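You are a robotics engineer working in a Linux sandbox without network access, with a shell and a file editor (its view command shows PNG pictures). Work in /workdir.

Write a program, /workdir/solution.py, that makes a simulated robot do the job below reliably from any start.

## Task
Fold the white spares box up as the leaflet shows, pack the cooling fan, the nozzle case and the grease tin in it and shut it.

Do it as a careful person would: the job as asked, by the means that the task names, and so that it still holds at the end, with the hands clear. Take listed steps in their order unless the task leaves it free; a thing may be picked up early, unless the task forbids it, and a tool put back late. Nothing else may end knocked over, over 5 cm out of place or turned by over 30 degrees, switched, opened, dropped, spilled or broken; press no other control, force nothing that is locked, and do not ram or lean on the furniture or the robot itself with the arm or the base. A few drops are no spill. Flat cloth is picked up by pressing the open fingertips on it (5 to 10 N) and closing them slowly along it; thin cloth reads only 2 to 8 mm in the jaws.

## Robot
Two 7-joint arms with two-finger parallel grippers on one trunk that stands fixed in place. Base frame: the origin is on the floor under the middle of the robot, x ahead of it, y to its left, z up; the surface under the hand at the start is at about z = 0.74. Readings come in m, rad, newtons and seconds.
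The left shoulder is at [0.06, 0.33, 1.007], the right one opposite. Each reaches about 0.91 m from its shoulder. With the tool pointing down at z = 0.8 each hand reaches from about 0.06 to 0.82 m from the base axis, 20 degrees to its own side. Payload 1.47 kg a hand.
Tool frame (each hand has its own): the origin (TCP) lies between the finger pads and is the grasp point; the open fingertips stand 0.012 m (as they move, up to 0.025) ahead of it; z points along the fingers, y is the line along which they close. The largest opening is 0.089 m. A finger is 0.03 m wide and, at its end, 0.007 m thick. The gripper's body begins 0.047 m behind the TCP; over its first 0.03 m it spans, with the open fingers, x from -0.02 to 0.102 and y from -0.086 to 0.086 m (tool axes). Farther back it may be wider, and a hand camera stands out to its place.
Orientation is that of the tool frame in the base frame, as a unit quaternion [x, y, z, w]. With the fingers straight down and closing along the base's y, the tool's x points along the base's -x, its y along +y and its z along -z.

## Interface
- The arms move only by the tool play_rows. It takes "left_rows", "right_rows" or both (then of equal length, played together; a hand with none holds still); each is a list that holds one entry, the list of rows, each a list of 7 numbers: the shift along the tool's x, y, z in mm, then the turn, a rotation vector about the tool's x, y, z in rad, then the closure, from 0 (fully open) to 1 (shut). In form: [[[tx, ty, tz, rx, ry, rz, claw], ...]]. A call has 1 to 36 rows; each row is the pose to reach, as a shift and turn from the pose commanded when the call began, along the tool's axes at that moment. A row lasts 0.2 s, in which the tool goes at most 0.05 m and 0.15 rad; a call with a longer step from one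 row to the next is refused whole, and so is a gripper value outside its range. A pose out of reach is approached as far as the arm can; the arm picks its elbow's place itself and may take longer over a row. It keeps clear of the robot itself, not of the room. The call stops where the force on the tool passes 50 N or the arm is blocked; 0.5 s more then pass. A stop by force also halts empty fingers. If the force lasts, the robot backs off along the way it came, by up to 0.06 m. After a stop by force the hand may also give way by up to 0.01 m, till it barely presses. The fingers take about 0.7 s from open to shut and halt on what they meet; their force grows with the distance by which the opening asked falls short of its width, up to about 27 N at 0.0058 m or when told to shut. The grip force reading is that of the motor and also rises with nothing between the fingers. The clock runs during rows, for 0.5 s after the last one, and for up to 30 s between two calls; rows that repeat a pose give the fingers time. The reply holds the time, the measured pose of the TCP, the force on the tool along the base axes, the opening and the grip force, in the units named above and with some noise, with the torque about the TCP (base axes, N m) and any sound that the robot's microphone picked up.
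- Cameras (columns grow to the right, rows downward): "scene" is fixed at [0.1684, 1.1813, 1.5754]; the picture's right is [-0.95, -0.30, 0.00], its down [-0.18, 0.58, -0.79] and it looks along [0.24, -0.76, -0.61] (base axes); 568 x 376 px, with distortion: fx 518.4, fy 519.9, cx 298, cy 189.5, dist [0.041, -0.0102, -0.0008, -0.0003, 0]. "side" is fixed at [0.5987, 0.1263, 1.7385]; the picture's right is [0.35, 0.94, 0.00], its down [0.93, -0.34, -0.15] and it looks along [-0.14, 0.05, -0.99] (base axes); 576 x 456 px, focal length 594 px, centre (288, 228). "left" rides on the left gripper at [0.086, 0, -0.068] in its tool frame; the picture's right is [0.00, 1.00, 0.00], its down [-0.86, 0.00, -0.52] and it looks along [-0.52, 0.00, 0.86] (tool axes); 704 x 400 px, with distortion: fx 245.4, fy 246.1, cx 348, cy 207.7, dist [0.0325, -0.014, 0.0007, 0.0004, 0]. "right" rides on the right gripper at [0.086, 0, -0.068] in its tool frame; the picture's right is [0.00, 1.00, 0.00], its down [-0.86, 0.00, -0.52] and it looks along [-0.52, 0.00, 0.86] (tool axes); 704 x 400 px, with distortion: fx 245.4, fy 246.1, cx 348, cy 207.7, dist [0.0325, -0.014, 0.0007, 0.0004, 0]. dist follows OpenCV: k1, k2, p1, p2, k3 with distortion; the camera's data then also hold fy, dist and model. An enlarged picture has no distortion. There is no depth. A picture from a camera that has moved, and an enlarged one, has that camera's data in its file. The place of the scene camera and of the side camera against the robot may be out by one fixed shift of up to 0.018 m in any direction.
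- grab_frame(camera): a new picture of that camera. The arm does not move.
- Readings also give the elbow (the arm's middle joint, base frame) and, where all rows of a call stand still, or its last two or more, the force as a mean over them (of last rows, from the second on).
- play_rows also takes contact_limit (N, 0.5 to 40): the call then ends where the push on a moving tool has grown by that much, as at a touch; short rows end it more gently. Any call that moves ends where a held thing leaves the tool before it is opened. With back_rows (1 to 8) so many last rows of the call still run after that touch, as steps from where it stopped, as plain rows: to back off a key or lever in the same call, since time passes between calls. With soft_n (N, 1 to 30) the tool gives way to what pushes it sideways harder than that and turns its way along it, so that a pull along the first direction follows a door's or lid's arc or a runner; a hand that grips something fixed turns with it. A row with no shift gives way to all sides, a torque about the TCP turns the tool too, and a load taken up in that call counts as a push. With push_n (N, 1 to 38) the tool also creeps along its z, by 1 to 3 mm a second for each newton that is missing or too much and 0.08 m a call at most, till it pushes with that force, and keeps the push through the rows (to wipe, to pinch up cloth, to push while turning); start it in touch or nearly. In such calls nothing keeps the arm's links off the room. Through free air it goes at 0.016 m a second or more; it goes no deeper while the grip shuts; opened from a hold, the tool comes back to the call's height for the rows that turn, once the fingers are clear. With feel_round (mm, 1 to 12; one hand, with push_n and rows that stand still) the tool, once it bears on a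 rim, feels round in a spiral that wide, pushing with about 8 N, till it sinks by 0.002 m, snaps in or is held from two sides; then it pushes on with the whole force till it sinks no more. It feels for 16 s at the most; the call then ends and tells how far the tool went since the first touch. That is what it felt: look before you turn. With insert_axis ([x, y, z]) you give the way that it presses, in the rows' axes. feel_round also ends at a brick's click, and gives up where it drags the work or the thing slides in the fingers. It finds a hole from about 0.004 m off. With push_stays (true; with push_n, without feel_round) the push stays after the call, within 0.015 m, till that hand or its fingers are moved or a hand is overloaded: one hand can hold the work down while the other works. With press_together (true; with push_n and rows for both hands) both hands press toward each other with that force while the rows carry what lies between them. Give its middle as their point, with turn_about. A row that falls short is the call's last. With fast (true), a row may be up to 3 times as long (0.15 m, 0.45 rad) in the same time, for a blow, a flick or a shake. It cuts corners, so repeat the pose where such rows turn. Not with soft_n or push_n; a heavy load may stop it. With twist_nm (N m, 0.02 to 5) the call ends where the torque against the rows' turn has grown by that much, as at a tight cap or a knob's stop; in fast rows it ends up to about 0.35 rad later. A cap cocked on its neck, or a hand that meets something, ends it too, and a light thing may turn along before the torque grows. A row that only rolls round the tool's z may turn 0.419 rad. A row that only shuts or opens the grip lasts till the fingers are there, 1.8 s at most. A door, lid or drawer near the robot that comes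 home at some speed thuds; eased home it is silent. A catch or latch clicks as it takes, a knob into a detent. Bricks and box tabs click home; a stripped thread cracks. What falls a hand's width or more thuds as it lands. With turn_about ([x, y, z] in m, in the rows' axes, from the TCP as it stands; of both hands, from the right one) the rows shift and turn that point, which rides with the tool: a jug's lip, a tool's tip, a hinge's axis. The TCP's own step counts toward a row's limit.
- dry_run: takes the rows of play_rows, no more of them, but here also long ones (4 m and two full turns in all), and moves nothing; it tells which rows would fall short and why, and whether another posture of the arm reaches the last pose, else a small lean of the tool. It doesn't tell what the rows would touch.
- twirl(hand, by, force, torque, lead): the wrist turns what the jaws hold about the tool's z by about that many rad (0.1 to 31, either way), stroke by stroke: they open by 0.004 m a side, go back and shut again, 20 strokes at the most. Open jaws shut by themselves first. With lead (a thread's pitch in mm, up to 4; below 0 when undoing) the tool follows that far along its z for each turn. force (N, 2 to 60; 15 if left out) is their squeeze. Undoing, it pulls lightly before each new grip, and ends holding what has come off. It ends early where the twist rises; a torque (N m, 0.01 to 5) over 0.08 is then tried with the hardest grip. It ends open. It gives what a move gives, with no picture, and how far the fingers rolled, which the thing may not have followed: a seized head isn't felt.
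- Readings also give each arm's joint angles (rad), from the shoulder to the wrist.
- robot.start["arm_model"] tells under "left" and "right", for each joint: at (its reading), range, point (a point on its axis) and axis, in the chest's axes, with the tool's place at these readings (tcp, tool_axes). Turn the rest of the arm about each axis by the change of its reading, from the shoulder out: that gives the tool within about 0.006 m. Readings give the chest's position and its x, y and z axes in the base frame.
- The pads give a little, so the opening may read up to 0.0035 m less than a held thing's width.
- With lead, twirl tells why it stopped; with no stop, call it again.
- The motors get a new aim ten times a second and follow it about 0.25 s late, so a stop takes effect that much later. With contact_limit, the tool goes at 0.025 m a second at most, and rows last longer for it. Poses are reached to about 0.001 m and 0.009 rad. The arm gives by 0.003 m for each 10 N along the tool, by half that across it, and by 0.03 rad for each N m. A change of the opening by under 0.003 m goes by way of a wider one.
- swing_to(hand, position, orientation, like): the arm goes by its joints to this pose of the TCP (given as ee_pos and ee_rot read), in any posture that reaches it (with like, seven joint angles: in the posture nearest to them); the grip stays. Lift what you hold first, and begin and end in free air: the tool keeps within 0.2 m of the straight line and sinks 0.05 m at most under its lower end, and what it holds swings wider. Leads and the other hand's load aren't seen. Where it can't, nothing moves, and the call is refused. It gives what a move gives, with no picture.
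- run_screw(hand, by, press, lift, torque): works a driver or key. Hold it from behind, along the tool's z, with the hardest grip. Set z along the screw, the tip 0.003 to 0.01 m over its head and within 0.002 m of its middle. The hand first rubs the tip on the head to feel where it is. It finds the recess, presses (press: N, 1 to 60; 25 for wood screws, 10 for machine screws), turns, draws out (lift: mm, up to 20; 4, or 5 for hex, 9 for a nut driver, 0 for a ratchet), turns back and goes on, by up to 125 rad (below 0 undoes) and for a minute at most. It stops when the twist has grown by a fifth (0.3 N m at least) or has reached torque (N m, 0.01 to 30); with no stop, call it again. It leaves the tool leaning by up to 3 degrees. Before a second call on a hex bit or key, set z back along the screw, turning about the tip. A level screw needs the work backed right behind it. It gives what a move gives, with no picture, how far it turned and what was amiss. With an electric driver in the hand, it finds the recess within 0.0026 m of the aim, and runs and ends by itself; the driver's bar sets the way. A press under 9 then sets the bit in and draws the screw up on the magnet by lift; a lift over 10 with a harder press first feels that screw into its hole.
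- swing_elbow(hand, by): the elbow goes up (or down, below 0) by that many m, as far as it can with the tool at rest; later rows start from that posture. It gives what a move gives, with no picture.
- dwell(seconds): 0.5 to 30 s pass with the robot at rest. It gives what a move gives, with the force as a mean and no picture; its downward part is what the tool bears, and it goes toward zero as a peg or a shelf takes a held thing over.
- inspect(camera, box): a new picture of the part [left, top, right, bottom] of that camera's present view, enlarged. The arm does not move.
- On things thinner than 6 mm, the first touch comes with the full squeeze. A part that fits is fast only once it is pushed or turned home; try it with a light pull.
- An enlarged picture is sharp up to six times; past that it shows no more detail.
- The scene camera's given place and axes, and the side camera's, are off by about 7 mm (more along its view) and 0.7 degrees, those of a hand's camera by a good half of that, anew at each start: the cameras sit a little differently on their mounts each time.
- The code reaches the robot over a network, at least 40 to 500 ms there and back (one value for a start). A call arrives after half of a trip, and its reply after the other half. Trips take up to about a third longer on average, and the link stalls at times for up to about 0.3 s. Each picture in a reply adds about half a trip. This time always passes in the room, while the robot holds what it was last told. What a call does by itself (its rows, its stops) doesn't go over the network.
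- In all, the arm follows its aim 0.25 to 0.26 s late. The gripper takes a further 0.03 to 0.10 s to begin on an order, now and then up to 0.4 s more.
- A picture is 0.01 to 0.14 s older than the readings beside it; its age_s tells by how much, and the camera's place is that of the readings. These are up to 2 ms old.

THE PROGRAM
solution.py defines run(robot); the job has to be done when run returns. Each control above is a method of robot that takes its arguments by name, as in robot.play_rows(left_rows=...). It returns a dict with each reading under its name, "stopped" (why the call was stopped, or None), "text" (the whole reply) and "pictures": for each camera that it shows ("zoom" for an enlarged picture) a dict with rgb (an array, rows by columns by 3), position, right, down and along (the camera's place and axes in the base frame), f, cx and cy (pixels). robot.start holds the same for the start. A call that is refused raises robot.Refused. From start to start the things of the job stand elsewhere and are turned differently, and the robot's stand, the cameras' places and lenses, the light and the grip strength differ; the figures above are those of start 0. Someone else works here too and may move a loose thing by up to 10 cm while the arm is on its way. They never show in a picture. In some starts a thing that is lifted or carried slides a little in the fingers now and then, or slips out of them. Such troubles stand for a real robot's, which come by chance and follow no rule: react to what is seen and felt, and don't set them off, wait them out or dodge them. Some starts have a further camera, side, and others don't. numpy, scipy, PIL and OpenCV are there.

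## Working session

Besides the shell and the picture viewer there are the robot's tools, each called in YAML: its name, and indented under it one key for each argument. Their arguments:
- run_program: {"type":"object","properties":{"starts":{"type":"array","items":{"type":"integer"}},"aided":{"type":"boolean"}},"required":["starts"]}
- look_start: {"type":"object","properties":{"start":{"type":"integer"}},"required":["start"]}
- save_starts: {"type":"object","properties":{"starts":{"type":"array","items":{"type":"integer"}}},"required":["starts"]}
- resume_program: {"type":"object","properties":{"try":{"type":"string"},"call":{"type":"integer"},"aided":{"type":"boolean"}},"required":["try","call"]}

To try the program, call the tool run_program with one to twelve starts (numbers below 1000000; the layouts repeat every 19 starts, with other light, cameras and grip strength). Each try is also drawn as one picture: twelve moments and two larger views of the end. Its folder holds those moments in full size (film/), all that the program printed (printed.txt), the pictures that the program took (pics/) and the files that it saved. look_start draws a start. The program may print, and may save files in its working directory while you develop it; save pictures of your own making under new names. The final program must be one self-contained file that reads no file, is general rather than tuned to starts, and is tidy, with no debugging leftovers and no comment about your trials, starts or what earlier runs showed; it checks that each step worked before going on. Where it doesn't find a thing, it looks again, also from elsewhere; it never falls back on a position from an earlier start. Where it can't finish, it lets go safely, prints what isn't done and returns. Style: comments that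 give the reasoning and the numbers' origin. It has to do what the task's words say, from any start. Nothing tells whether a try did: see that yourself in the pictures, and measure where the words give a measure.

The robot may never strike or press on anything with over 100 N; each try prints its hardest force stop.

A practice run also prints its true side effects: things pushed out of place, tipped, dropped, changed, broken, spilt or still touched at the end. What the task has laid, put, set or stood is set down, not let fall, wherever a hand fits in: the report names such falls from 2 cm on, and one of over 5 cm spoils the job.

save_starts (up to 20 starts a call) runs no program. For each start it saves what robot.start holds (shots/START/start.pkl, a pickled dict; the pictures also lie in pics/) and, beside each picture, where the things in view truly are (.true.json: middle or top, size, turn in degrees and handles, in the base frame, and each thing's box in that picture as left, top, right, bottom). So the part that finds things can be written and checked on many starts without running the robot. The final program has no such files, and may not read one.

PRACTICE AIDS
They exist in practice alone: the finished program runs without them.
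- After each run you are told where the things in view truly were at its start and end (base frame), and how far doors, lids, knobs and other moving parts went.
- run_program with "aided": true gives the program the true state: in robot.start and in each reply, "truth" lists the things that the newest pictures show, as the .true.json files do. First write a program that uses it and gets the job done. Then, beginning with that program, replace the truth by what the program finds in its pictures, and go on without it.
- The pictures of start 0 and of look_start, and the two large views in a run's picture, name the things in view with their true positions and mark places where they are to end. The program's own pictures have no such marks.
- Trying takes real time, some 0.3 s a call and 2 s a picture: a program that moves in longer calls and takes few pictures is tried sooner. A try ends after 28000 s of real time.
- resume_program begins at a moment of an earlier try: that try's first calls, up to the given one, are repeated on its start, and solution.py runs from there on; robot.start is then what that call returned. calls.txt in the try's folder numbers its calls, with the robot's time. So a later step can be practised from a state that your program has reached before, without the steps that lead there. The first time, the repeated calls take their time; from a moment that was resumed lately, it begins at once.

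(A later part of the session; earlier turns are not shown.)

run_program:
  starts: [1002,1003,1004,1005,1006,1007,1008,1009,1010,1011]
  aided: false

```text
start 1002: the program ran to its end; ended at 944 s after 342 calls; force stops 0; side effects: none; picture: runs/065_start1002/film.png
truly, at the start (base frame, m): white spares box middle [0.462, 0.122, 0.741], turned -5.0 degrees; cooling fan middle [0.276, -0.07, 0.75], turned -130.0 degrees; white spares box inside top [0.462, 0.124, 0.743], turned -5.0 degrees; nozzle case middle [0.501, -0.156, 0.75], turned 60.0 degrees; grease tin middle [0.358, -0.155, 0.75], turned 0.0 degrees; white spares box inner wall middle [0.448, -0.039, 0.741], turned to 0.0 degrees (shut 90.0, open 0.0); white spares box wall top middle [0.451, -0.012, 0.741], turned to -0.0 degrees (shut 90.0, open 0.0); white spares box back wall middle [0.471, 0.228, 0.741], turned to -0.0 degrees (shut 90.0, open 0.0); white spares box left back ear middle [0.356, 0.237, 0.741], turned to 0.0 degrees (shut 90.0, open 0.0); white spares box left side middle [0.346, 0.132, 0.741], turned to 0.0 degrees (shut 90.0, open 0.0); white spares box front wall middle [0.453, 0.016, 0.741], turned to -0.0 degrees (shut 90.0, open 0.0); white spares box lid middle [0.48, 0.329, 0.741], turned to 0.0 degrees (shut 90.0, open 0.0); white spares box left lid wing middle [0.375, 0.341, 0.741], turned to 0.0 degrees (shut 90.0, open 0.0); white spares box right front ear middle [0.569, 0.005, 0.741], turned to -0.0 degrees (shut 90.0, open 0.0); white spares box right back ear middle [0.587, 0.218, 0.741], turned to 0.0 degrees (shut 90.0, open 0.0); white spares box right side middle [0.578, 0.112, 0.741], turned to 0.0 degrees (shut 90.0, open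 0.0)
truly, at the end (base frame, m): white spares box middle [0.429, 0.127, 0.741], turned -5.0 degrees; cooling fan middle [0.468, 0.09, 0.753], turned -95.0 degrees; white spares box inside top [0.43, 0.128, 0.743], turned -5.0 degrees; nozzle case middle [0.391, 0.13, 0.753], turned 85.0 degrees; grease tin middle [0.472, 0.159, 0.753], turned 51.0 degrees; white spares box left back ear middle [0.372, 0.21, 0.766], turned to 89.6 degrees (shut 90.0, open 0.0); white spares box back wall middle [0.437, 0.209, 0.766], turned to 87.3 degrees (shut 90.0, open 0.0)
truly, parts that move: white spares box inner wall turns from 90 (shut) to 0 (open) degrees: 0 at the start, 0 to 98.8 on the way, 89.6 at the end; white spares box wall top turns from 90 (shut) to 0 (open) degrees: -0 at the start, -0 to 97 on the way, 89.6 at the end; white spares box back wall turns from 90 (shut) to 0 (open) degrees: -0 at the start, -0.1 to 90.7 on the way, 87.3 at the end; white spares box left back ear turns from 90 (shut) to 0 (open) degrees: 0 at the start, -37.6 to 162.8 on the way, 89.6 at the end; white spares box left side turns from 90 (shut) to 0 (open) degrees: 0 at the start, 0 to 148.8 on the way, 89.6 at the end; white spares box front wall turns from 90 (shut) to 0 (open) degrees: -0 at the start, -0 to 90.9 on the way, 89.4 at the end; white spares box lid turns from 90 (shut) to 0 (open) degrees: 0 at the start, -0.3 to 90.8 on the way, 90.8 at the end; white spares box left lid wing turns from 90 (shut) to 0 (open) degrees: 0 at the start, 0 to 164.4 on the way, 98.3 at the end
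Trying again, as the edge slipped off the finger.
The box is folded, packed and shut.

start 1003: the program ran to its end; ended at 1052 s after 370 calls; force stops 0; side effects: none; picture: runs/065_start1003/film.png
truly, at the start (base frame, m): white spares box middle [0.355, 0.133, 0.741], turned -4.0 degrees; cooling fan middle [0.305, -0.161, 0.75], turned 17.0 degrees; white spares box inside top [0.355, 0.135, 0.743], turned -4.0 degrees; nozzle case middle [0.504, -0.104, 0.75], turned -141.0 degrees; grease tin middle [0.587, 0.031, 0.75], turned -161.0 degrees; white spares box right back ear middle [0.479, 0.23, 0.741], turned to 0.0 degrees (shut 90.0, open 0.0); white spares box back wall middle [0.363, 0.239, 0.741], turned to -0.0 degrees (shut 90.0, open 0.0); white spares box right side middle [0.471, 0.124, 0.741], turned to 0.0 degrees (shut 90.0, open 0.0); white spares box right lid wing middle [0.477, 0.335, 0.741], turned to 0.0 degrees (shut 90.0, open 0.0); white spares box lid middle [0.371, 0.34, 0.741], turned to 0.0 degrees (shut 90.0, open 0.0); leaflet middle [0.671, 0.297, 0.873], turned -82.0 degrees; white spares box left back ear middle [0.248, 0.247, 0.741], turned to 0.0 degrees (shut 90.0, open 0.0); white spares box right front ear middle [0.463, 0.017, 0.741], turned to -0.0 degrees (shut 90.0, open 0.0); white spares box front wall middle [0.347, 0.027, 0.741], turned to -0.0 degrees (shut 90.0, open 0.0); white spares box left side middle [0.239, 0.142, 0.741], turned to 0.0 degrees (shut 90.0, open 0.0); white spares box wall top middle [0.345, -0.001, 0.741], turned to -0.0 degrees (shut 90.0, open 0.0)
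truly, at the end (base frame, m): white spares box middle [0.366, -0.003, 0.741], turned -11.0 degrees; cooling fan middle [0.401, -0.038, 0.753], turned 78.0 degrees; white spares box inside top [0.366, -0.001, 0.743], turned -11.0 degrees; nozzle case middle [0.327, 0.004, 0.753], turned -102.0 degrees; grease tin middle [0.415, 0.022, 0.753], turned -175.0 degrees
truly, parts that move: white spares box right back ear turns from 90 (shut) to 0 (open) degrees: 0 at the start, -27.9 to 161 on the way, 89.4 at the end; white spares box back wall turns from 90 (shut) to 0 (open) degrees: -0 at the start, -1.3 to 90.7 on the way, 87.4 at the end; white spares box right side turns from 90 (shut) to 0 (open) degrees: 0 at the start, 0 to 146.7 on the way, 89.2 at the end; white spares box right lid wing turns from 90 (shut) to 0 (open) degrees: 0 at the start, 0 to 168 on the way, 100.4 at the end; white spares box lid turns from 90 (shut) to 0 (open) degrees: 0 at the start, -0.3 to 92.2 on the way, 92.2 at the end; white spares box left back ear turns from 90 (shut) to 0 (open) degrees: 0 at the start, -41.8 to 161.8 on the way, 89.6 at the end; white spares box right front ear turns from 90 (shut) to 0 (open) degrees: -0 at the start, -27.9 to 167.3 on the way, 89.6 at the end; white spares box front wall turns from 90 (shut) to 0 (open) degrees: -0 at the start, -0 to 91 on the way, 89.4 at the end
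Trying from elsewhere, as swing_to was refused: it found no way there; nothing moved.
The box is folded, packed and shut.

start 1004: the program ran to its end; ended at 1101 s after 385 calls; force stops 0; side effects: none; picture: runs/065_start1004/film.png
truly, at the start (base frame, m): white spares box middle [0.371, 0.208, 0.741], turned 17.0 degrees; cooling fan middle [0.298, -0.161, 0.75], turned -93.0 degrees; white spares box inside top [0.37, 0.21, 0.743], turned 17.0 degrees; nozzle case middle [0.431, -0.111, 0.75], turned -46.0 degrees; grease tin middle [0.25, -0.042, 0.75], turned 33.0 degrees; leaflet middle [0.695, 0.274, 0.873], turned -76.0 degrees; white spares box right back ear middle [0.452, 0.343, 0.741], turned to 0.0 degrees (shut 90.0, open 0.0); white spares box right side middle [0.482, 0.241, 0.741], turned to 0.0 degrees (shut 90.0, open 0.0); white spares box right lid wing middle [0.413, 0.44, 0.741], turned to 0.0 degrees (shut 90.0, open 0.0); white spares box inner wall middle [0.417, 0.054, 0.741], turned to 0.0 degrees (shut 90.0, open 0.0); white spares box back wall middle [0.341, 0.31, 0.741], turned to -0.0 degrees (shut 90.0, open 0.0); white spares box wall top middle [0.409, 0.08, 0.741], turned to -0.0 degrees (shut 90.0, open 0.0); white spares box right front ear middle [0.513, 0.138, 0.741], turned to -0.0 degrees (shut 90.0, open 0.0); white spares box lid middle [0.312, 0.407, 0.741], turned to 0.0 degrees (shut 90.0, open 0.0); white spares box front wall middle [0.401, 0.107, 0.741], turned to -0.0 degrees (shut 90.0, open 0.0); white spares box left front ear middle [0.29, 0.072, 0.741], turned to -0.0 degrees (shut 90.0, open 0.0)
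truly, at the end (base frame, m): white spares box middle [0.492, 0.052, 0.741], turned 21.0 degrees; cooling fan middle [0.538, 0.04, 0.753], turned 22.0 degrees; white spares box inside top [0.491, 0.053, 0.743], turned 21.0 degrees; nozzle case middle [0.455, 0.034, 0.753], turned 110.0 degrees; grease tin middle [0.52, 0.094, 0.753], turned 83.0 degrees
truly, parts that move: white spares box right back ear turns from 90 (shut) to 0 (open) degrees: 0 at the start, -28 to 164.5 on the way, 90.2 at the end; white spares box right side turns from 90 (shut) to 0 (open) degrees: 0 at the start, 0 to 146.8 on the way, 89.9 at the end; white spares box right lid wing turns from 90 (shut) to 0 (open) degrees: 0 at the start, 0 to 168.1 on the way, 100.6 at the end; white spares box inner wall turns from 90 (shut) to 0 (open) degrees: 0 at the start, 0 to 110.5 on the way, 88.4 at the end; white spares box back wall turns from 90 (shut) to 0 (open) degrees: -0 at the start, -0.9 to 90.8 on the way, 87.4 at the end; white spares box wall top turns from 90 (shut) to 0 (open) degrees: -0 at the start, -0 to 98.6 on the way, 90.8 at the end; white spares box right front ear turns from 90 (shut) to 0 (open) degrees: -0 at the start, -28 to 166.3 on the way, 89.6 at the end; white spares box lid turns from 90 (shut) to 0 (open) degrees: 0 at the start, -0.3 to 91.5 on the way, 91.5 at the end
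Trying from elsewhere, as swing_to was refused: it found no way there; nothing moved.
The box is folded, packed and shut.

start 1005: the program ran to its end; ended at 1177 s after 368 calls; force stops 0; side effects: none; picture: runs/065_start1005/film.png
truly, at the start (base frame, m): white spares box middle [0.4, 0.061, 0.741], turned 17.0 degrees; cooling fan middle [0.433, -0.253, 0.75], turned 4.0 degrees; white spares box inside top [0.4, 0.063, 0.743], turned 17.0 degrees; nozzle case middle [0.544, -0.162, 0.75], turned -123.0 degrees; grease tin middle [0.309, -0.129, 0.75], turned 110.0 degrees; white spares box front wall middle [0.431, -0.041, 0.741], turned to -0.0 degrees (shut 90.0, open 0.0); white spares box left side middle [0.289, 0.027, 0.741], turned to 0.0 degrees (shut 90.0, open 0.0); white spares box back wall middle [0.369, 0.163, 0.741], turned to 0.0 degrees (shut 90.0, open 0.0); white spares box wall top middle [0.439, -0.067, 0.741], turned to -0.0 degrees (shut 90.0, open 0.0); white spares box right side middle [0.511, 0.095, 0.741], turned to 0.0 degrees (shut 90.0, open 0.0); white spares box left front ear middle [0.32, -0.075, 0.741], turned to -0.0 degrees (shut 90.0, open 0.0); white spares box inner wall middle [0.447, -0.094, 0.741], turned to -0.0 degrees (shut 90.0, open 0.0); white spares box left back ear middle [0.258, 0.129, 0.741], turned to 0.0 degrees (shut 90.0, open 0.0); white spares box right front ear middle [0.542, -0.008, 0.741], turned to -0.0 degrees (shut 90.0, open 0.0); white spares box right back ear middle [0.48, 0.196, 0.741], turned to 0.0 degrees (shut 90.0, open 0.0); white spares box lid middle [0.34, 0.259, 0.741], turned to 0.0 degrees (shut 90.0, open 0.0)
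truly, at the end (base frame, m): white spares box middle [0.435, 0.083, 0.741], turned -3.0 degrees; cooling fan middle [0.474, 0.057, 0.753], turned 87.0 degrees; white spares box inside top [0.435, 0.084, 0.743], turned -3.0 degrees; nozzle case middle [0.397, 0.084, 0.753], turned -93.0 degrees; grease tin middle [0.478, 0.112, 0.753], turned 153.0 degrees
truly, parts that move: white spares box front wall turns from 90 (shut) to 0 (open) degrees: -0 at the start, -0 to 91 on the way, 89.4 at the end; white spares box left side turns from 90 (shut) to 0 (open) degrees: 0 at the start, 0 to 151.5 on the way, 90.9 at the end; white spares box back wall turns from 90 (shut) to 0 (open) degrees: 0 at the start, -0.1 to 90.7 on the way, 87.4 at the end; white spares box wall top turns from 90 (shut) to 0 (open) degrees: -0 at the start, -0 to 98.5 on the way, 89.8 at the end; white spares box right side turns from 90 (shut) to 0 (open) degrees: 0 at the start, 0 to 146.6 on the way, 89.2 at the end; white spares box left front ear turns from 90 (shut) to 0 (open) degrees: -0 at the start, -48.2 to 164.9 on the way, 89.6 at the end; white spares box inner wall turns from 90 (shut) to 0 (open) degrees: -0 at the start, -0 to 109.8 on the way, 89.4 at the end; white spares box left back ear turns from 90 (shut) to 0 (open) degrees: 0 at the start, -48.1 to 164.2 on the way, 91 at the end
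Trying again, as the nozzle case slipped out of the fingers.
The box is folded, packed and shut.

start 1006: the program ran to its end; ended at 1053 s after 356 calls; force stops 0; side effects: none; picture: runs/065_start1006/film.png
truly, at the start (base frame, m): white spares box middle [0.49, 0.075, 0.741], turned 5.0 degrees; cooling fan middle [0.449, -0.176, 0.75], turned -64.0 degrees; white spares box inside top [0.489, 0.077, 0.743], turned 5.0 degrees; nozzle case middle [0.738, -0.045, 0.75], turned -94.0 degrees; grease tin middle [0.668, -0.093, 0.75], turned -166.0 degrees; white spares box back wall middle [0.481, 0.181, 0.741], turned to -0.0 degrees (shut 90.0, open 0.0); white spares box left back ear middle [0.365, 0.171, 0.741], turned to 0.0 degrees (shut 90.0, open 0.0); white spares box left side middle [0.374, 0.066, 0.741], turned to 0.0 degrees (shut 90.0, open 0.0); white spares box inner wall middle [0.503, -0.086, 0.741], turned to -0.0 degrees (shut 90.0, open 0.0); white spares box wall top middle [0.5, -0.058, 0.741], turned to -0.0 degrees (shut 90.0, open 0.0); white spares box left front ear middle [0.383, -0.041, 0.741], turned to -0.0 degrees (shut 90.0, open 0.0); white spares box lid middle [0.473, 0.282, 0.741], turned to 0.0 degrees (shut 90.0, open 0.0); white spares box left lid wing middle [0.367, 0.277, 0.741], turned to 0.0 degrees (shut 90.0, open 0.0); white spares box front wall middle [0.498, -0.03, 0.741], turned to -0.0 degrees (shut 90.0, open 0.0); white spares box right back ear middle [0.597, 0.19, 0.741], turned to 0.0 degrees (shut 90.0, open 0.0); white spares box right side middle [0.605, 0.085, 0.741], turned to 0.0 degrees (shut 90.0, open 0.0)
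truly, at the end (base frame, m): white spares box middle [0.51, 0.071, 0.741], turned -10.0 degrees; cooling fan middle [0.545, 0.038, 0.753], turned -11.0 degrees; white spares box inside top [0.51, 0.073, 0.743], turned -10.0 degrees; nozzle case middle [0.47, 0.076, 0.753], turned -99.0 degrees; grease tin middle [0.556, 0.096, 0.753], turned -102.0 degrees
truly, parts that move: white spares box back wall turns from 90 (shut) to 0 (open) degrees: -0 at the start, -0.1 to 90.8 on the way, 87.4 at the end; white spares box left back ear turns from 90 (shut) to 0 (open) degrees: 0 at the start, -42.7 to 164 on the way, 91.1 at the end; white spares box left side turns from 90 (shut) to 0 (open) degrees: 0 at the start, 0 to 150.1 on the way, 90 at the end; white spares box inner wall turns from 90 (shut) to 0 (open) degrees: -0 at the start, -0 to 109.6 on the way, 89.7 at the end; white spares box wall top turns from 90 (shut) to 0 (open) degrees: -0 at the start, -0 to 98.7 on the way, 89.5 at the end; white spares box left front ear turns from 90 (shut) to 0 (open) degrees: -0 at the start, -42.8 to 161.3 on the way, 89.6 at the end; white spares box lid turns from 90 (shut) to 0 (open) degrees: 0 at the start, -0.3 to 91 on the way, 91 at the end; white spares box left lid wing turns from 90 (shut) to 0 (open) degrees: 0 at the start, 0 to 159.5 on the way, 95.3 at the end
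Trying from elsewhere, as swing_to was refused: it found no way there; nothing moved.
Trying from elsewhere, as swing_to was refused: it found no way there; nothing moved.
The box is folded, packed and shut.

start 1007: the program ran to its end; ended at 1252 s after 402 calls; force stops 0; side effects: none; picture: runs/065_start1007/film.png
truly, at the start (base frame, m): white spares box middle [0.535, 0.269, 0.741], turned 14.0 degrees; cooling fan middle [0.458, 0.011, 0.75], turned 165.0 degrees; white spares box inside top [0.534, 0.271, 0.743], turned 14.0 degrees; nozzle case middle [0.419, -0.096, 0.75], turned 26.0 degrees; grease tin middle [0.587, -0.072, 0.75], turned -88.0 degrees; white spares box left side middle [0.422, 0.242, 0.741], turned to 0.0 degrees (shut 90.0, open 0.0); white spares box left back ear middle [0.397, 0.345, 0.741], turned to 0.0 degrees (shut 90.0, open 0.0); white spares box inner wall middle [0.573, 0.112, 0.741], turned to 0.0 degrees (shut 90.0, open 0.0); white spares box left front ear middle [0.447, 0.137, 0.741], turned to -0.0 degrees (shut 90.0, open 0.0); white spares box wall top middle [0.566, 0.139, 0.741], turned to -0.0 degrees (shut 90.0, open 0.0); white spares box back wall middle [0.51, 0.372, 0.741], turned to -0.0 degrees (shut 90.0, open 0.0); white spares box front wall middle [0.56, 0.166, 0.741], turned to -0.0 degrees (shut 90.0, open 0.0); white spares box left lid wing middle [0.382, 0.449, 0.741], turned to 0.0 degrees (shut 90.0, open 0.0); white spares box lid middle [0.486, 0.471, 0.741], turned to 0.0 degrees (shut 90.0, open 0.0); white spares box right front ear middle [0.673, 0.192, 0.741], turned to -0.0 degrees (shut 90.0, open 0.0); white spares box right side middle [0.648, 0.297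, 0.741], turned to 0.0 degrees (shut 90.0, open 0.0)
truly, at the end (base frame, m): white spares box middle [0.415, 0.158, 0.741], turned -13.0 degrees; cooling fan middle [0.448, 0.126, 0.753], turned 167.0 degrees; white spares box inside top [0.415, 0.16, 0.743], turned -13.0 degrees; nozzle case middle [0.378, 0.167, 0.753], turned 77.0 degrees; grease tin middle [0.46, 0.18, 0.753], turned -40.0 degrees; white spares box left back ear middle [0.37, 0.249, 0.766], turned to 89.7 degrees (shut 90.0, open 0.0); white spares box back wall middle [0.433, 0.239, 0.766], turned to 87.4 degrees (shut 90.0, open 0.0); white spares box left lid wing middle [0.333, 0.181, 0.773], turned to 97.0 degrees (shut 90.0, open 0.0); white spares box left side middle [0.326, 0.179, 0.766], turned to 90.3 degrees (shut 90.0, open 0.0); white spares box lid middle [0.416, 0.165, 0.792], turned to 91.8 degrees (shut 90.0, open 0.0); white spares box right back ear middle [0.495, 0.221, 0.766], turned to 89.4 degrees (shut 90.0, open 0.0)
truly, parts that move: white spares box left side turns from 90 (shut) to 0 (open) degrees: 0 at the start, 0 to 150.6 on the way, 90.3 at the end; white spares box left back ear turns from 90 (shut) to 0 (open) degrees: 0 at the start, -44.7 to 160.8 on the way, 89.7 at the end; white spares box inner wall turns from 90 (shut) to 0 (open) degrees: 0 at the start, 0 to 109.5 on the way, 90.3 at the end; white spares box left front ear turns from 90 (shut) to 0 (open) degrees: -0 at the start, -44.8 to 166.8 on the way, 89.6 at the end; white spares box wall top turns from 90 (shut) to 0 (open) degrees: -0 at the start, -0 to 97.6 on the way, 88.9 at the end; white spares box back wall turns from 90 (shut) to 0 (open) degrees: -0 at the start, -2 to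 90.7 on the way, 87.4 at the end; white spares box front wall turns from 90 (shut) to 0 (open) degrees: -0 at the start, -0 to 91 on the way, 89.4 at the end; white spares box left lid wing turns from 90 (shut) to 0 (open) degrees: 0 at the start, 0 to 162.5 on the way, 97 at the end
The box is folded, packed and shut.

start 1008: the program ran to its end; ended at 1058 s after 388 calls; force stops 0; side effects: none; picture: runs/065_start1008/film.png
truly, at the start (base frame, m): white spares box middle [0.416, 0.174, 0.741], turned -18.0 degrees; cooling fan middle [0.593, -0.062, 0.75], turned -159.0 degrees; white spares box inside top [0.416, 0.175, 0.743], turned -18.0 degrees; nozzle case middle [0.4, -0.119, 0.75], turned 39.0 degrees; grease tin middle [0.296, -0.165, 0.75], turned -157.0 degrees; white spares box back wall middle [0.449, 0.275, 0.741], turned to -0.0 degrees (shut 90.0, open 0.0); white spares box inner wall middle [0.365, 0.02, 0.741], turned to 0.0 degrees (shut 90.0, open 0.0); white spares box left side middle [0.305, 0.21, 0.741], turned to 0.0 degrees (shut 90.0, open 0.0); white spares box right side middle [0.526, 0.137, 0.741], turned to 0.0 degrees (shut 90.0, open 0.0); white spares box right front ear middle [0.492, 0.035, 0.741], turned to -0.0 degrees (shut 90.0, open 0.0); white spares box front wall middle [0.382, 0.073, 0.741], turned to -0.0 degrees (shut 90.0, open 0.0); white spares box left back ear middle [0.339, 0.311, 0.741], turned to 0.0 degrees (shut 90.0, open 0.0); white spares box wall top middle [0.374, 0.046, 0.741], turned to -0.0 degrees (shut 90.0, open 0.0); white spares box right back ear middle [0.559, 0.238, 0.741], turned to 0.0 degrees (shut 90.0, open 0.0); white spares box left front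 ear middle [0.272, 0.108, 0.741], turned to -0.0 degrees (shut 90.0, open 0.0); white spares box lid middle [0.481, 0.371, 0.741], turned to 0.0 degrees (shut 90.0, open 0.0)
truly, at the end (base frame, m): white spares box middle [0.446, 0.138, 0.741], turned -1.0 degrees; cooling fan middle [0.486, 0.11, 0.753], turned -91.0 degrees; white spares box inside top [0.446, 0.139, 0.743], turned -1.0 degrees; nozzle case middle [0.407, 0.134, 0.753], turned 89.0 degrees; grease tin middle [0.487, 0.167, 0.753], turned -41.0 degrees; white spares box left back ear middle [0.384, 0.217, 0.766], turned to 89.5 degrees (shut 90.0, open 0.0); white spares box back wall middle [0.448, 0.22, 0.766], turned to 87.4 degrees (shut 90.0, open 0.0)
truly, parts that move: white spares box back wall turns from 90 (shut) to 0 (open) degrees: -0 at the start, -0.1 to 90.7 on the way, 87.4 at the end; white spares box inner wall turns from 90 (shut) to 0 (open) degrees: 0 at the start, 0 to 109.7 on the way, 90 at the end; white spares box left side turns from 90 (shut) to 0 (open) degrees: 0 at the start, 0 to 150.9 on the way, 90.4 at the end; white spares box right side turns from 90 (shut) to 0 (open) degrees: 0 at the start, 0 to 144.4 on the way, 89.2 at the end; white spares box right front ear turns from 90 (shut) to 0 (open) degrees: -0 at the start, -23.3 to 170.1 on the way, 89.6 at the end; white spares box front wall turns from 90 (shut) to 0 (open) degrees: -0 at the start, -0 to 91 on the way, 89.4 at the end; white spares box left back ear turns from 90 (shut) to 0 (open) degrees: 0 at the start, -45.6 to 159.8 on the way, 89.5 at the end; white spares box wall top turns from 90 (shut) to 0 (open) degrees: -0 at the start, -0 to 98.4 on the way, 89.1 at the end
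Trying again, as the grease tin slipped out of the fingers.
Trying again, as the grease tin slipped out of the fingers.
The box is folded, packed and shut.

start 1009: the program ran to its end; ended at 1090 s after 384 calls; force stops 0; side effects: none; picture: runs/065_start1009/film.png
truly, at the start (base frame, m): white spares box middle [0.405, 0.211, 0.741], turned 21.0 degrees; cooling fan middle [0.244, -0.019, 0.75], turned -126.0 degrees; white spares box inside top [0.404, 0.213, 0.743], turned 21.0 degrees; nozzle case middle [0.512, -0.135, 0.75], turned 144.0 degrees; grease tin middle [0.332, -0.07, 0.75], turned -63.0 degrees; white spares box back wall middle [0.367, 0.311, 0.741], turned to -0.0 degrees (shut 90.0, open 0.0); white spares box left back ear middle [0.259, 0.27, 0.741], turned to 0.0 degrees (shut 90.0, open 0.0); white spares box left side middle [0.296, 0.171, 0.741], turned to 0.0 degrees (shut 90.0, open 0.0); white spares box right back ear middle [0.476, 0.351, 0.741], turned to 0.0 degrees (shut 90.0, open 0.0); white spares box right side middle [0.513, 0.252, 0.741], turned to 0.0 degrees (shut 90.0, open 0.0); white spares box inner wall middle [0.461, 0.06, 0.741], turned to 0.0 degrees (shut 90.0, open 0.0); white spares box lid middle [0.332, 0.405, 0.741], turned to 0.0 degrees (shut 90.0, open 0.0); white spares box front wall middle [0.442, 0.112, 0.741], turned to -0.0 degrees (shut 90.0, open 0.0); white spares box wall top middle [0.452, 0.086, 0.741], turned to -0.0 degrees (shut 90.0, open 0.0); white spares box left lid wing middle [0.231, 0.371, 0.741], turned to 0.0 degrees (shut 90.0, open 0.0); white spares box right lid wing middle [0.43, 0.446, 0.741], turned to 0.0 degrees (shut 90.0, open 0.0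)
truly, at the end (base frame, m): white spares box middle [0.4, 0.175, 0.741], turned -11.0 degrees; cooling fan middle [0.436, 0.141, 0.753], turned -102.0 degrees; white spares box inside top [0.401, 0.176, 0.743], turned -11.0 degrees; nozzle case middle [0.36, 0.181, 0.753], turned -101.0 degrees; grease tin middle [0.446, 0.197, 0.753], turned -30.0 degrees; white spares box left back ear middle [0.353, 0.264, 0.766], turned to 89.8 degrees (shut 90.0, open 0.0); white spares box back wall middle [0.417, 0.256, 0.766], turned to 87.4 degrees (shut 90.0, open 0.0); white spares box left lid wing middle [0.318, 0.195, 0.773], turned to 96.2 degrees (shut 90.0, open 0.0); white spares box lid middle [0.402, 0.182, 0.792], turned to 91.3 degrees (shut 90.0, open 0.0); white spares box left side middle [0.311, 0.193, 0.766], turned to 90.3 degrees (shut 90.0, open 0.0); white spares box right back ear middle [0.479, 0.239, 0.766], turned to 89.4 degrees (shut 90.0, open 0.0)
truly, parts that move: white spares box back wall turns from 90 (shut) to 0 (open) degrees: -0 at the start, -0.1 to 90.8 on the way, 87.4 at the end; white spares box left back ear turns from 90 (shut) to 0 (open) degrees: 0 at the start, -43.2 to 163.4 on the way, 89.8 at the end; white spares box left side turns from 90 (shut) to 0 (open) degrees: 0 at the start, 0 to 150.2 on the way, 90.3 at the end; white spares box right back ear turns from 90 (shut) to 0 (open) degrees: 0 at the start, -33.9 to 163.8 on the way, 89.4 at the end; white spares box right side turns from 90 (shut) to 0 (open) degrees: 0 at the start, 0 to 148.1 on the way, 89.4 at the end; white spares box inner wall turns from 90 (shut) to 0 (open) degrees: 0 at the start, 0 to 110 on the way, 87.3 at the end; white spares box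 lid turns from 90 (shut) to 0 (open) degrees: 0 at the start, -0.3 to 91.3 on the way, 91.3 at the end; white spares box front wall turns from 90 (shut) to 0 (open) degrees: -0 at the start, -0 to 91 on the way, 89.4 at the end
The box is folded, packed and shut.

start 1010: the program ran to its end; ended at 1006 s after 321 calls; force stops 0; side effects: none; picture: runs/065_start1010/film.png
truly, at the start (base frame, m): white spares box middle [0.534, 0.033, 0.741], turned 8.0 degrees; cooling fan middle [0.575, -0.216, 0.75], turned 9.0 degrees; white spares box inside top [0.533, 0.035, 0.743], turned 8.0 degrees; nozzle case middle [0.407, -0.176, 0.75], turned 15.0 degrees; grease tin middle [0.728, -0.105, 0.75], turned 44.0 degrees; white spares box left back ear middle [0.404, 0.122, 0.741], turned to 0.0 degrees (shut 90.0, open 0.0); white spares box left side middle [0.419, 0.017, 0.741], turned to 0.0 degrees (shut 90.0, open 0.0); white spares box back wall middle [0.519, 0.138, 0.741], turned to -0.0 degrees (shut 90.0, open 0.0); white spares box left lid wing middle [0.4, 0.227, 0.741], turned to 0.0 degrees (shut 90.0, open 0.0); white spares box lid middle [0.506, 0.238, 0.741], turned to 0.0 degrees (shut 90.0, open 0.0); white spares box left front ear middle [0.433, -0.089, 0.741], turned to -0.0 degrees (shut 90.0, open 0.0); white spares box front wall middle [0.548, -0.072, 0.741], turned to -0.0 degrees (shut 90.0, open 0.0); white spares box right back ear middle [0.634, 0.153, 0.741], turned to 0.0 degrees (shut 90.0, open 0.0); white spares box right side middle [0.649, 0.049, 0.741], turned to 0.0 degrees (shut 90.0, open 0.0); white spares box wall top middle [0.552, -0.1, 0.741], turned to -0.0 degrees (shut 90.0, open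 0.0); white spares box right lid wing middle [0.61, 0.256, 0.741], turned to 0.0 degrees (shut 90.0, open 0.0)
truly, at the end (base frame, m): white spares box middle [0.528, 0.027, 0.741], turned 7.0 degrees; cooling fan middle [0.572, 0.005, 0.753], turned 96.0 degrees; white spares box inside top [0.528, 0.028, 0.743], turned 7.0 degrees; nozzle case middle [0.49, 0.018, 0.753], turned 97.0 degrees; grease tin middle [0.565, 0.064, 0.753], turned 126.0 degrees
truly, parts that move: white spares box left back ear turns from 90 (shut) to 0 (open) degrees: 0 at the start, -27.9 to 164.5 on the way, 90.6 at the end; white spares box left side turns from 90 (shut) to 0 (open) degrees: 0 at the start, 0 to 146.6 on the way, 90 at the end; white spares box back wall turns from 90 (shut) to 0 (open) degrees: -0 at the start, -0.1 to 90.8 on the way, 87.5 at the end; white spares box left lid wing turns from 90 (shut) to 0 (open) degrees: 0 at the start, 0 to 157.8 on the way, 94.1 at the end; white spares box lid turns from 90 (shut) to 0 (open) degrees: 0 at the start, -0.3 to 92.7 on the way, 92.7 at the end; white spares box left front ear turns from 90 (shut) to 0 (open) degrees: -0 at the start, -27.9 to 167 on the way, 89.6 at the end; white spares box front wall turns from 90 (shut) to 0 (open) degrees: -0 at the start, -0 to 91 on the way, 89.4 at the end; white spares box right back ear turns from 90 (shut) to 0 (open) degrees: 0 at the start, -23.2 to 163.1 on the way, 90 at the end
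The box is folded, packed and shut.

start 1011: the program ran to its end; ended at 1011 s after 353 calls; force stops 0; side effects: none; picture: runs/065_start1011/film.png
truly, at the start (base frame, m): white spares box middle [0.469, 0.116, 0.741], turned 38.0 degrees; cooling fan middle [0.387, -0.103, 0.75], turned -36.0 degrees; white spares box inside top [0.468, 0.118, 0.743], turned 38.0 degrees; nozzle case middle [0.515, -0.176, 0.75], turned -35.0 degrees; grease tin middle [0.638, -0.088, 0.75], turned 43.0 degrees; white spares box back wall middle [0.403, 0.2, 0.741], turned to -0.0 degrees (shut 90.0, open 0.0); white spares box left side middle [0.378, 0.044, 0.741], turned to 0.0 degrees (shut 90.0, open 0.0); white spares box right side middle [0.56, 0.188, 0.741], turned to -0.0 degrees (shut 90.0, open 0.0); white spares box left back ear middle [0.312, 0.127, 0.741], turned to 0.0 degrees (shut 90.0, open 0.0); white spares box right back ear middle [0.495, 0.271, 0.741], turned to 0.0 degrees (shut 90.0, open 0.0); white spares box front wall middle [0.535, 0.033, 0.741], turned to -0.0 degrees (shut 90.0, open 0.0); white spares box lid middle [0.341, 0.279, 0.741], turned to -0.0 degrees (shut 90.0, open 0.0); white spares box wall top middle [0.552, 0.011, 0.741], turned to -0.0 degrees (shut 90.0, open 0.0); white spares box left front ear middle [0.444, -0.04, 0.741], turned to -0.0 degrees (shut 90.0, open 0.0); white spares box right front ear middle [0.627, 0.104, 0.741], turned to -0.0 degrees (shut 90.0, open 0.0); white spares box left lid wing middle [0.256, 0.216, 0.741], turned to 0.0 degrees (shut 90.0, open 0.0)
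truly, at the end (base frame, m): white spares box middle [0.479, 0.127, 0.741], turned 7.0 degrees; cooling fan middle [0.521, 0.105, 0.753], turned 8.0 degrees; white spares box inside top [0.478, 0.129, 0.743], turned 7.0 degrees; nozzle case middle [0.439, 0.122, 0.753], turned 98.0 degrees; grease tin middle [0.513, 0.164, 0.753], turned 110.0 degrees; white spares box left back ear middle [0.405, 0.197, 0.766], turned to 89.4 degrees (shut 90.0, open 0.0); white spares box back wall middle [0.468, 0.209, 0.766], turned to 87.3 degrees (shut 90.0, open 0.0)
truly, parts that move: white spares box back wall turns from 90 (shut) to 0 (open) degrees: -0 at the start, -0.1 to 90.8 on the way, 87.3 at the end; white spares box left side turns from 90 (shut) to 0 (open) degrees: 0 at the start, 0 to 148.6 on the way, 89.2 at the end; white spares box right side turns from 90 (shut) to 0 (open) degrees: -0 at the start, -0 to 145.8 on the way, 89.2 at the end; white spares box left back ear turns from 90 (shut) to 0 (open) degrees: 0 at the start, -36.7 to 164.5 on the way, 89.4 at the end; white spares box right back ear turns from 90 (shut) to 0 (open) degrees: 0 at the start, -26.9 to 161.2 on the way, 89.4 at the end; white spares box front wall turns from 90 (shut) to 0 (open) degrees: -0 at the start, -0 to 91 on the way, 89.4 at the end; white spares box lid turns from 90 (shut) to 0 (open) degrees: -0 at the start, -0.3 to 90.8 on the way, 90.8 at the end; white spares box wall top turns from 90 (shut) to 0 (open) degrees: -0 at the start, -0 to 98.5 on the way, 89.6 at the end
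The box is folded, packed and shut.
```

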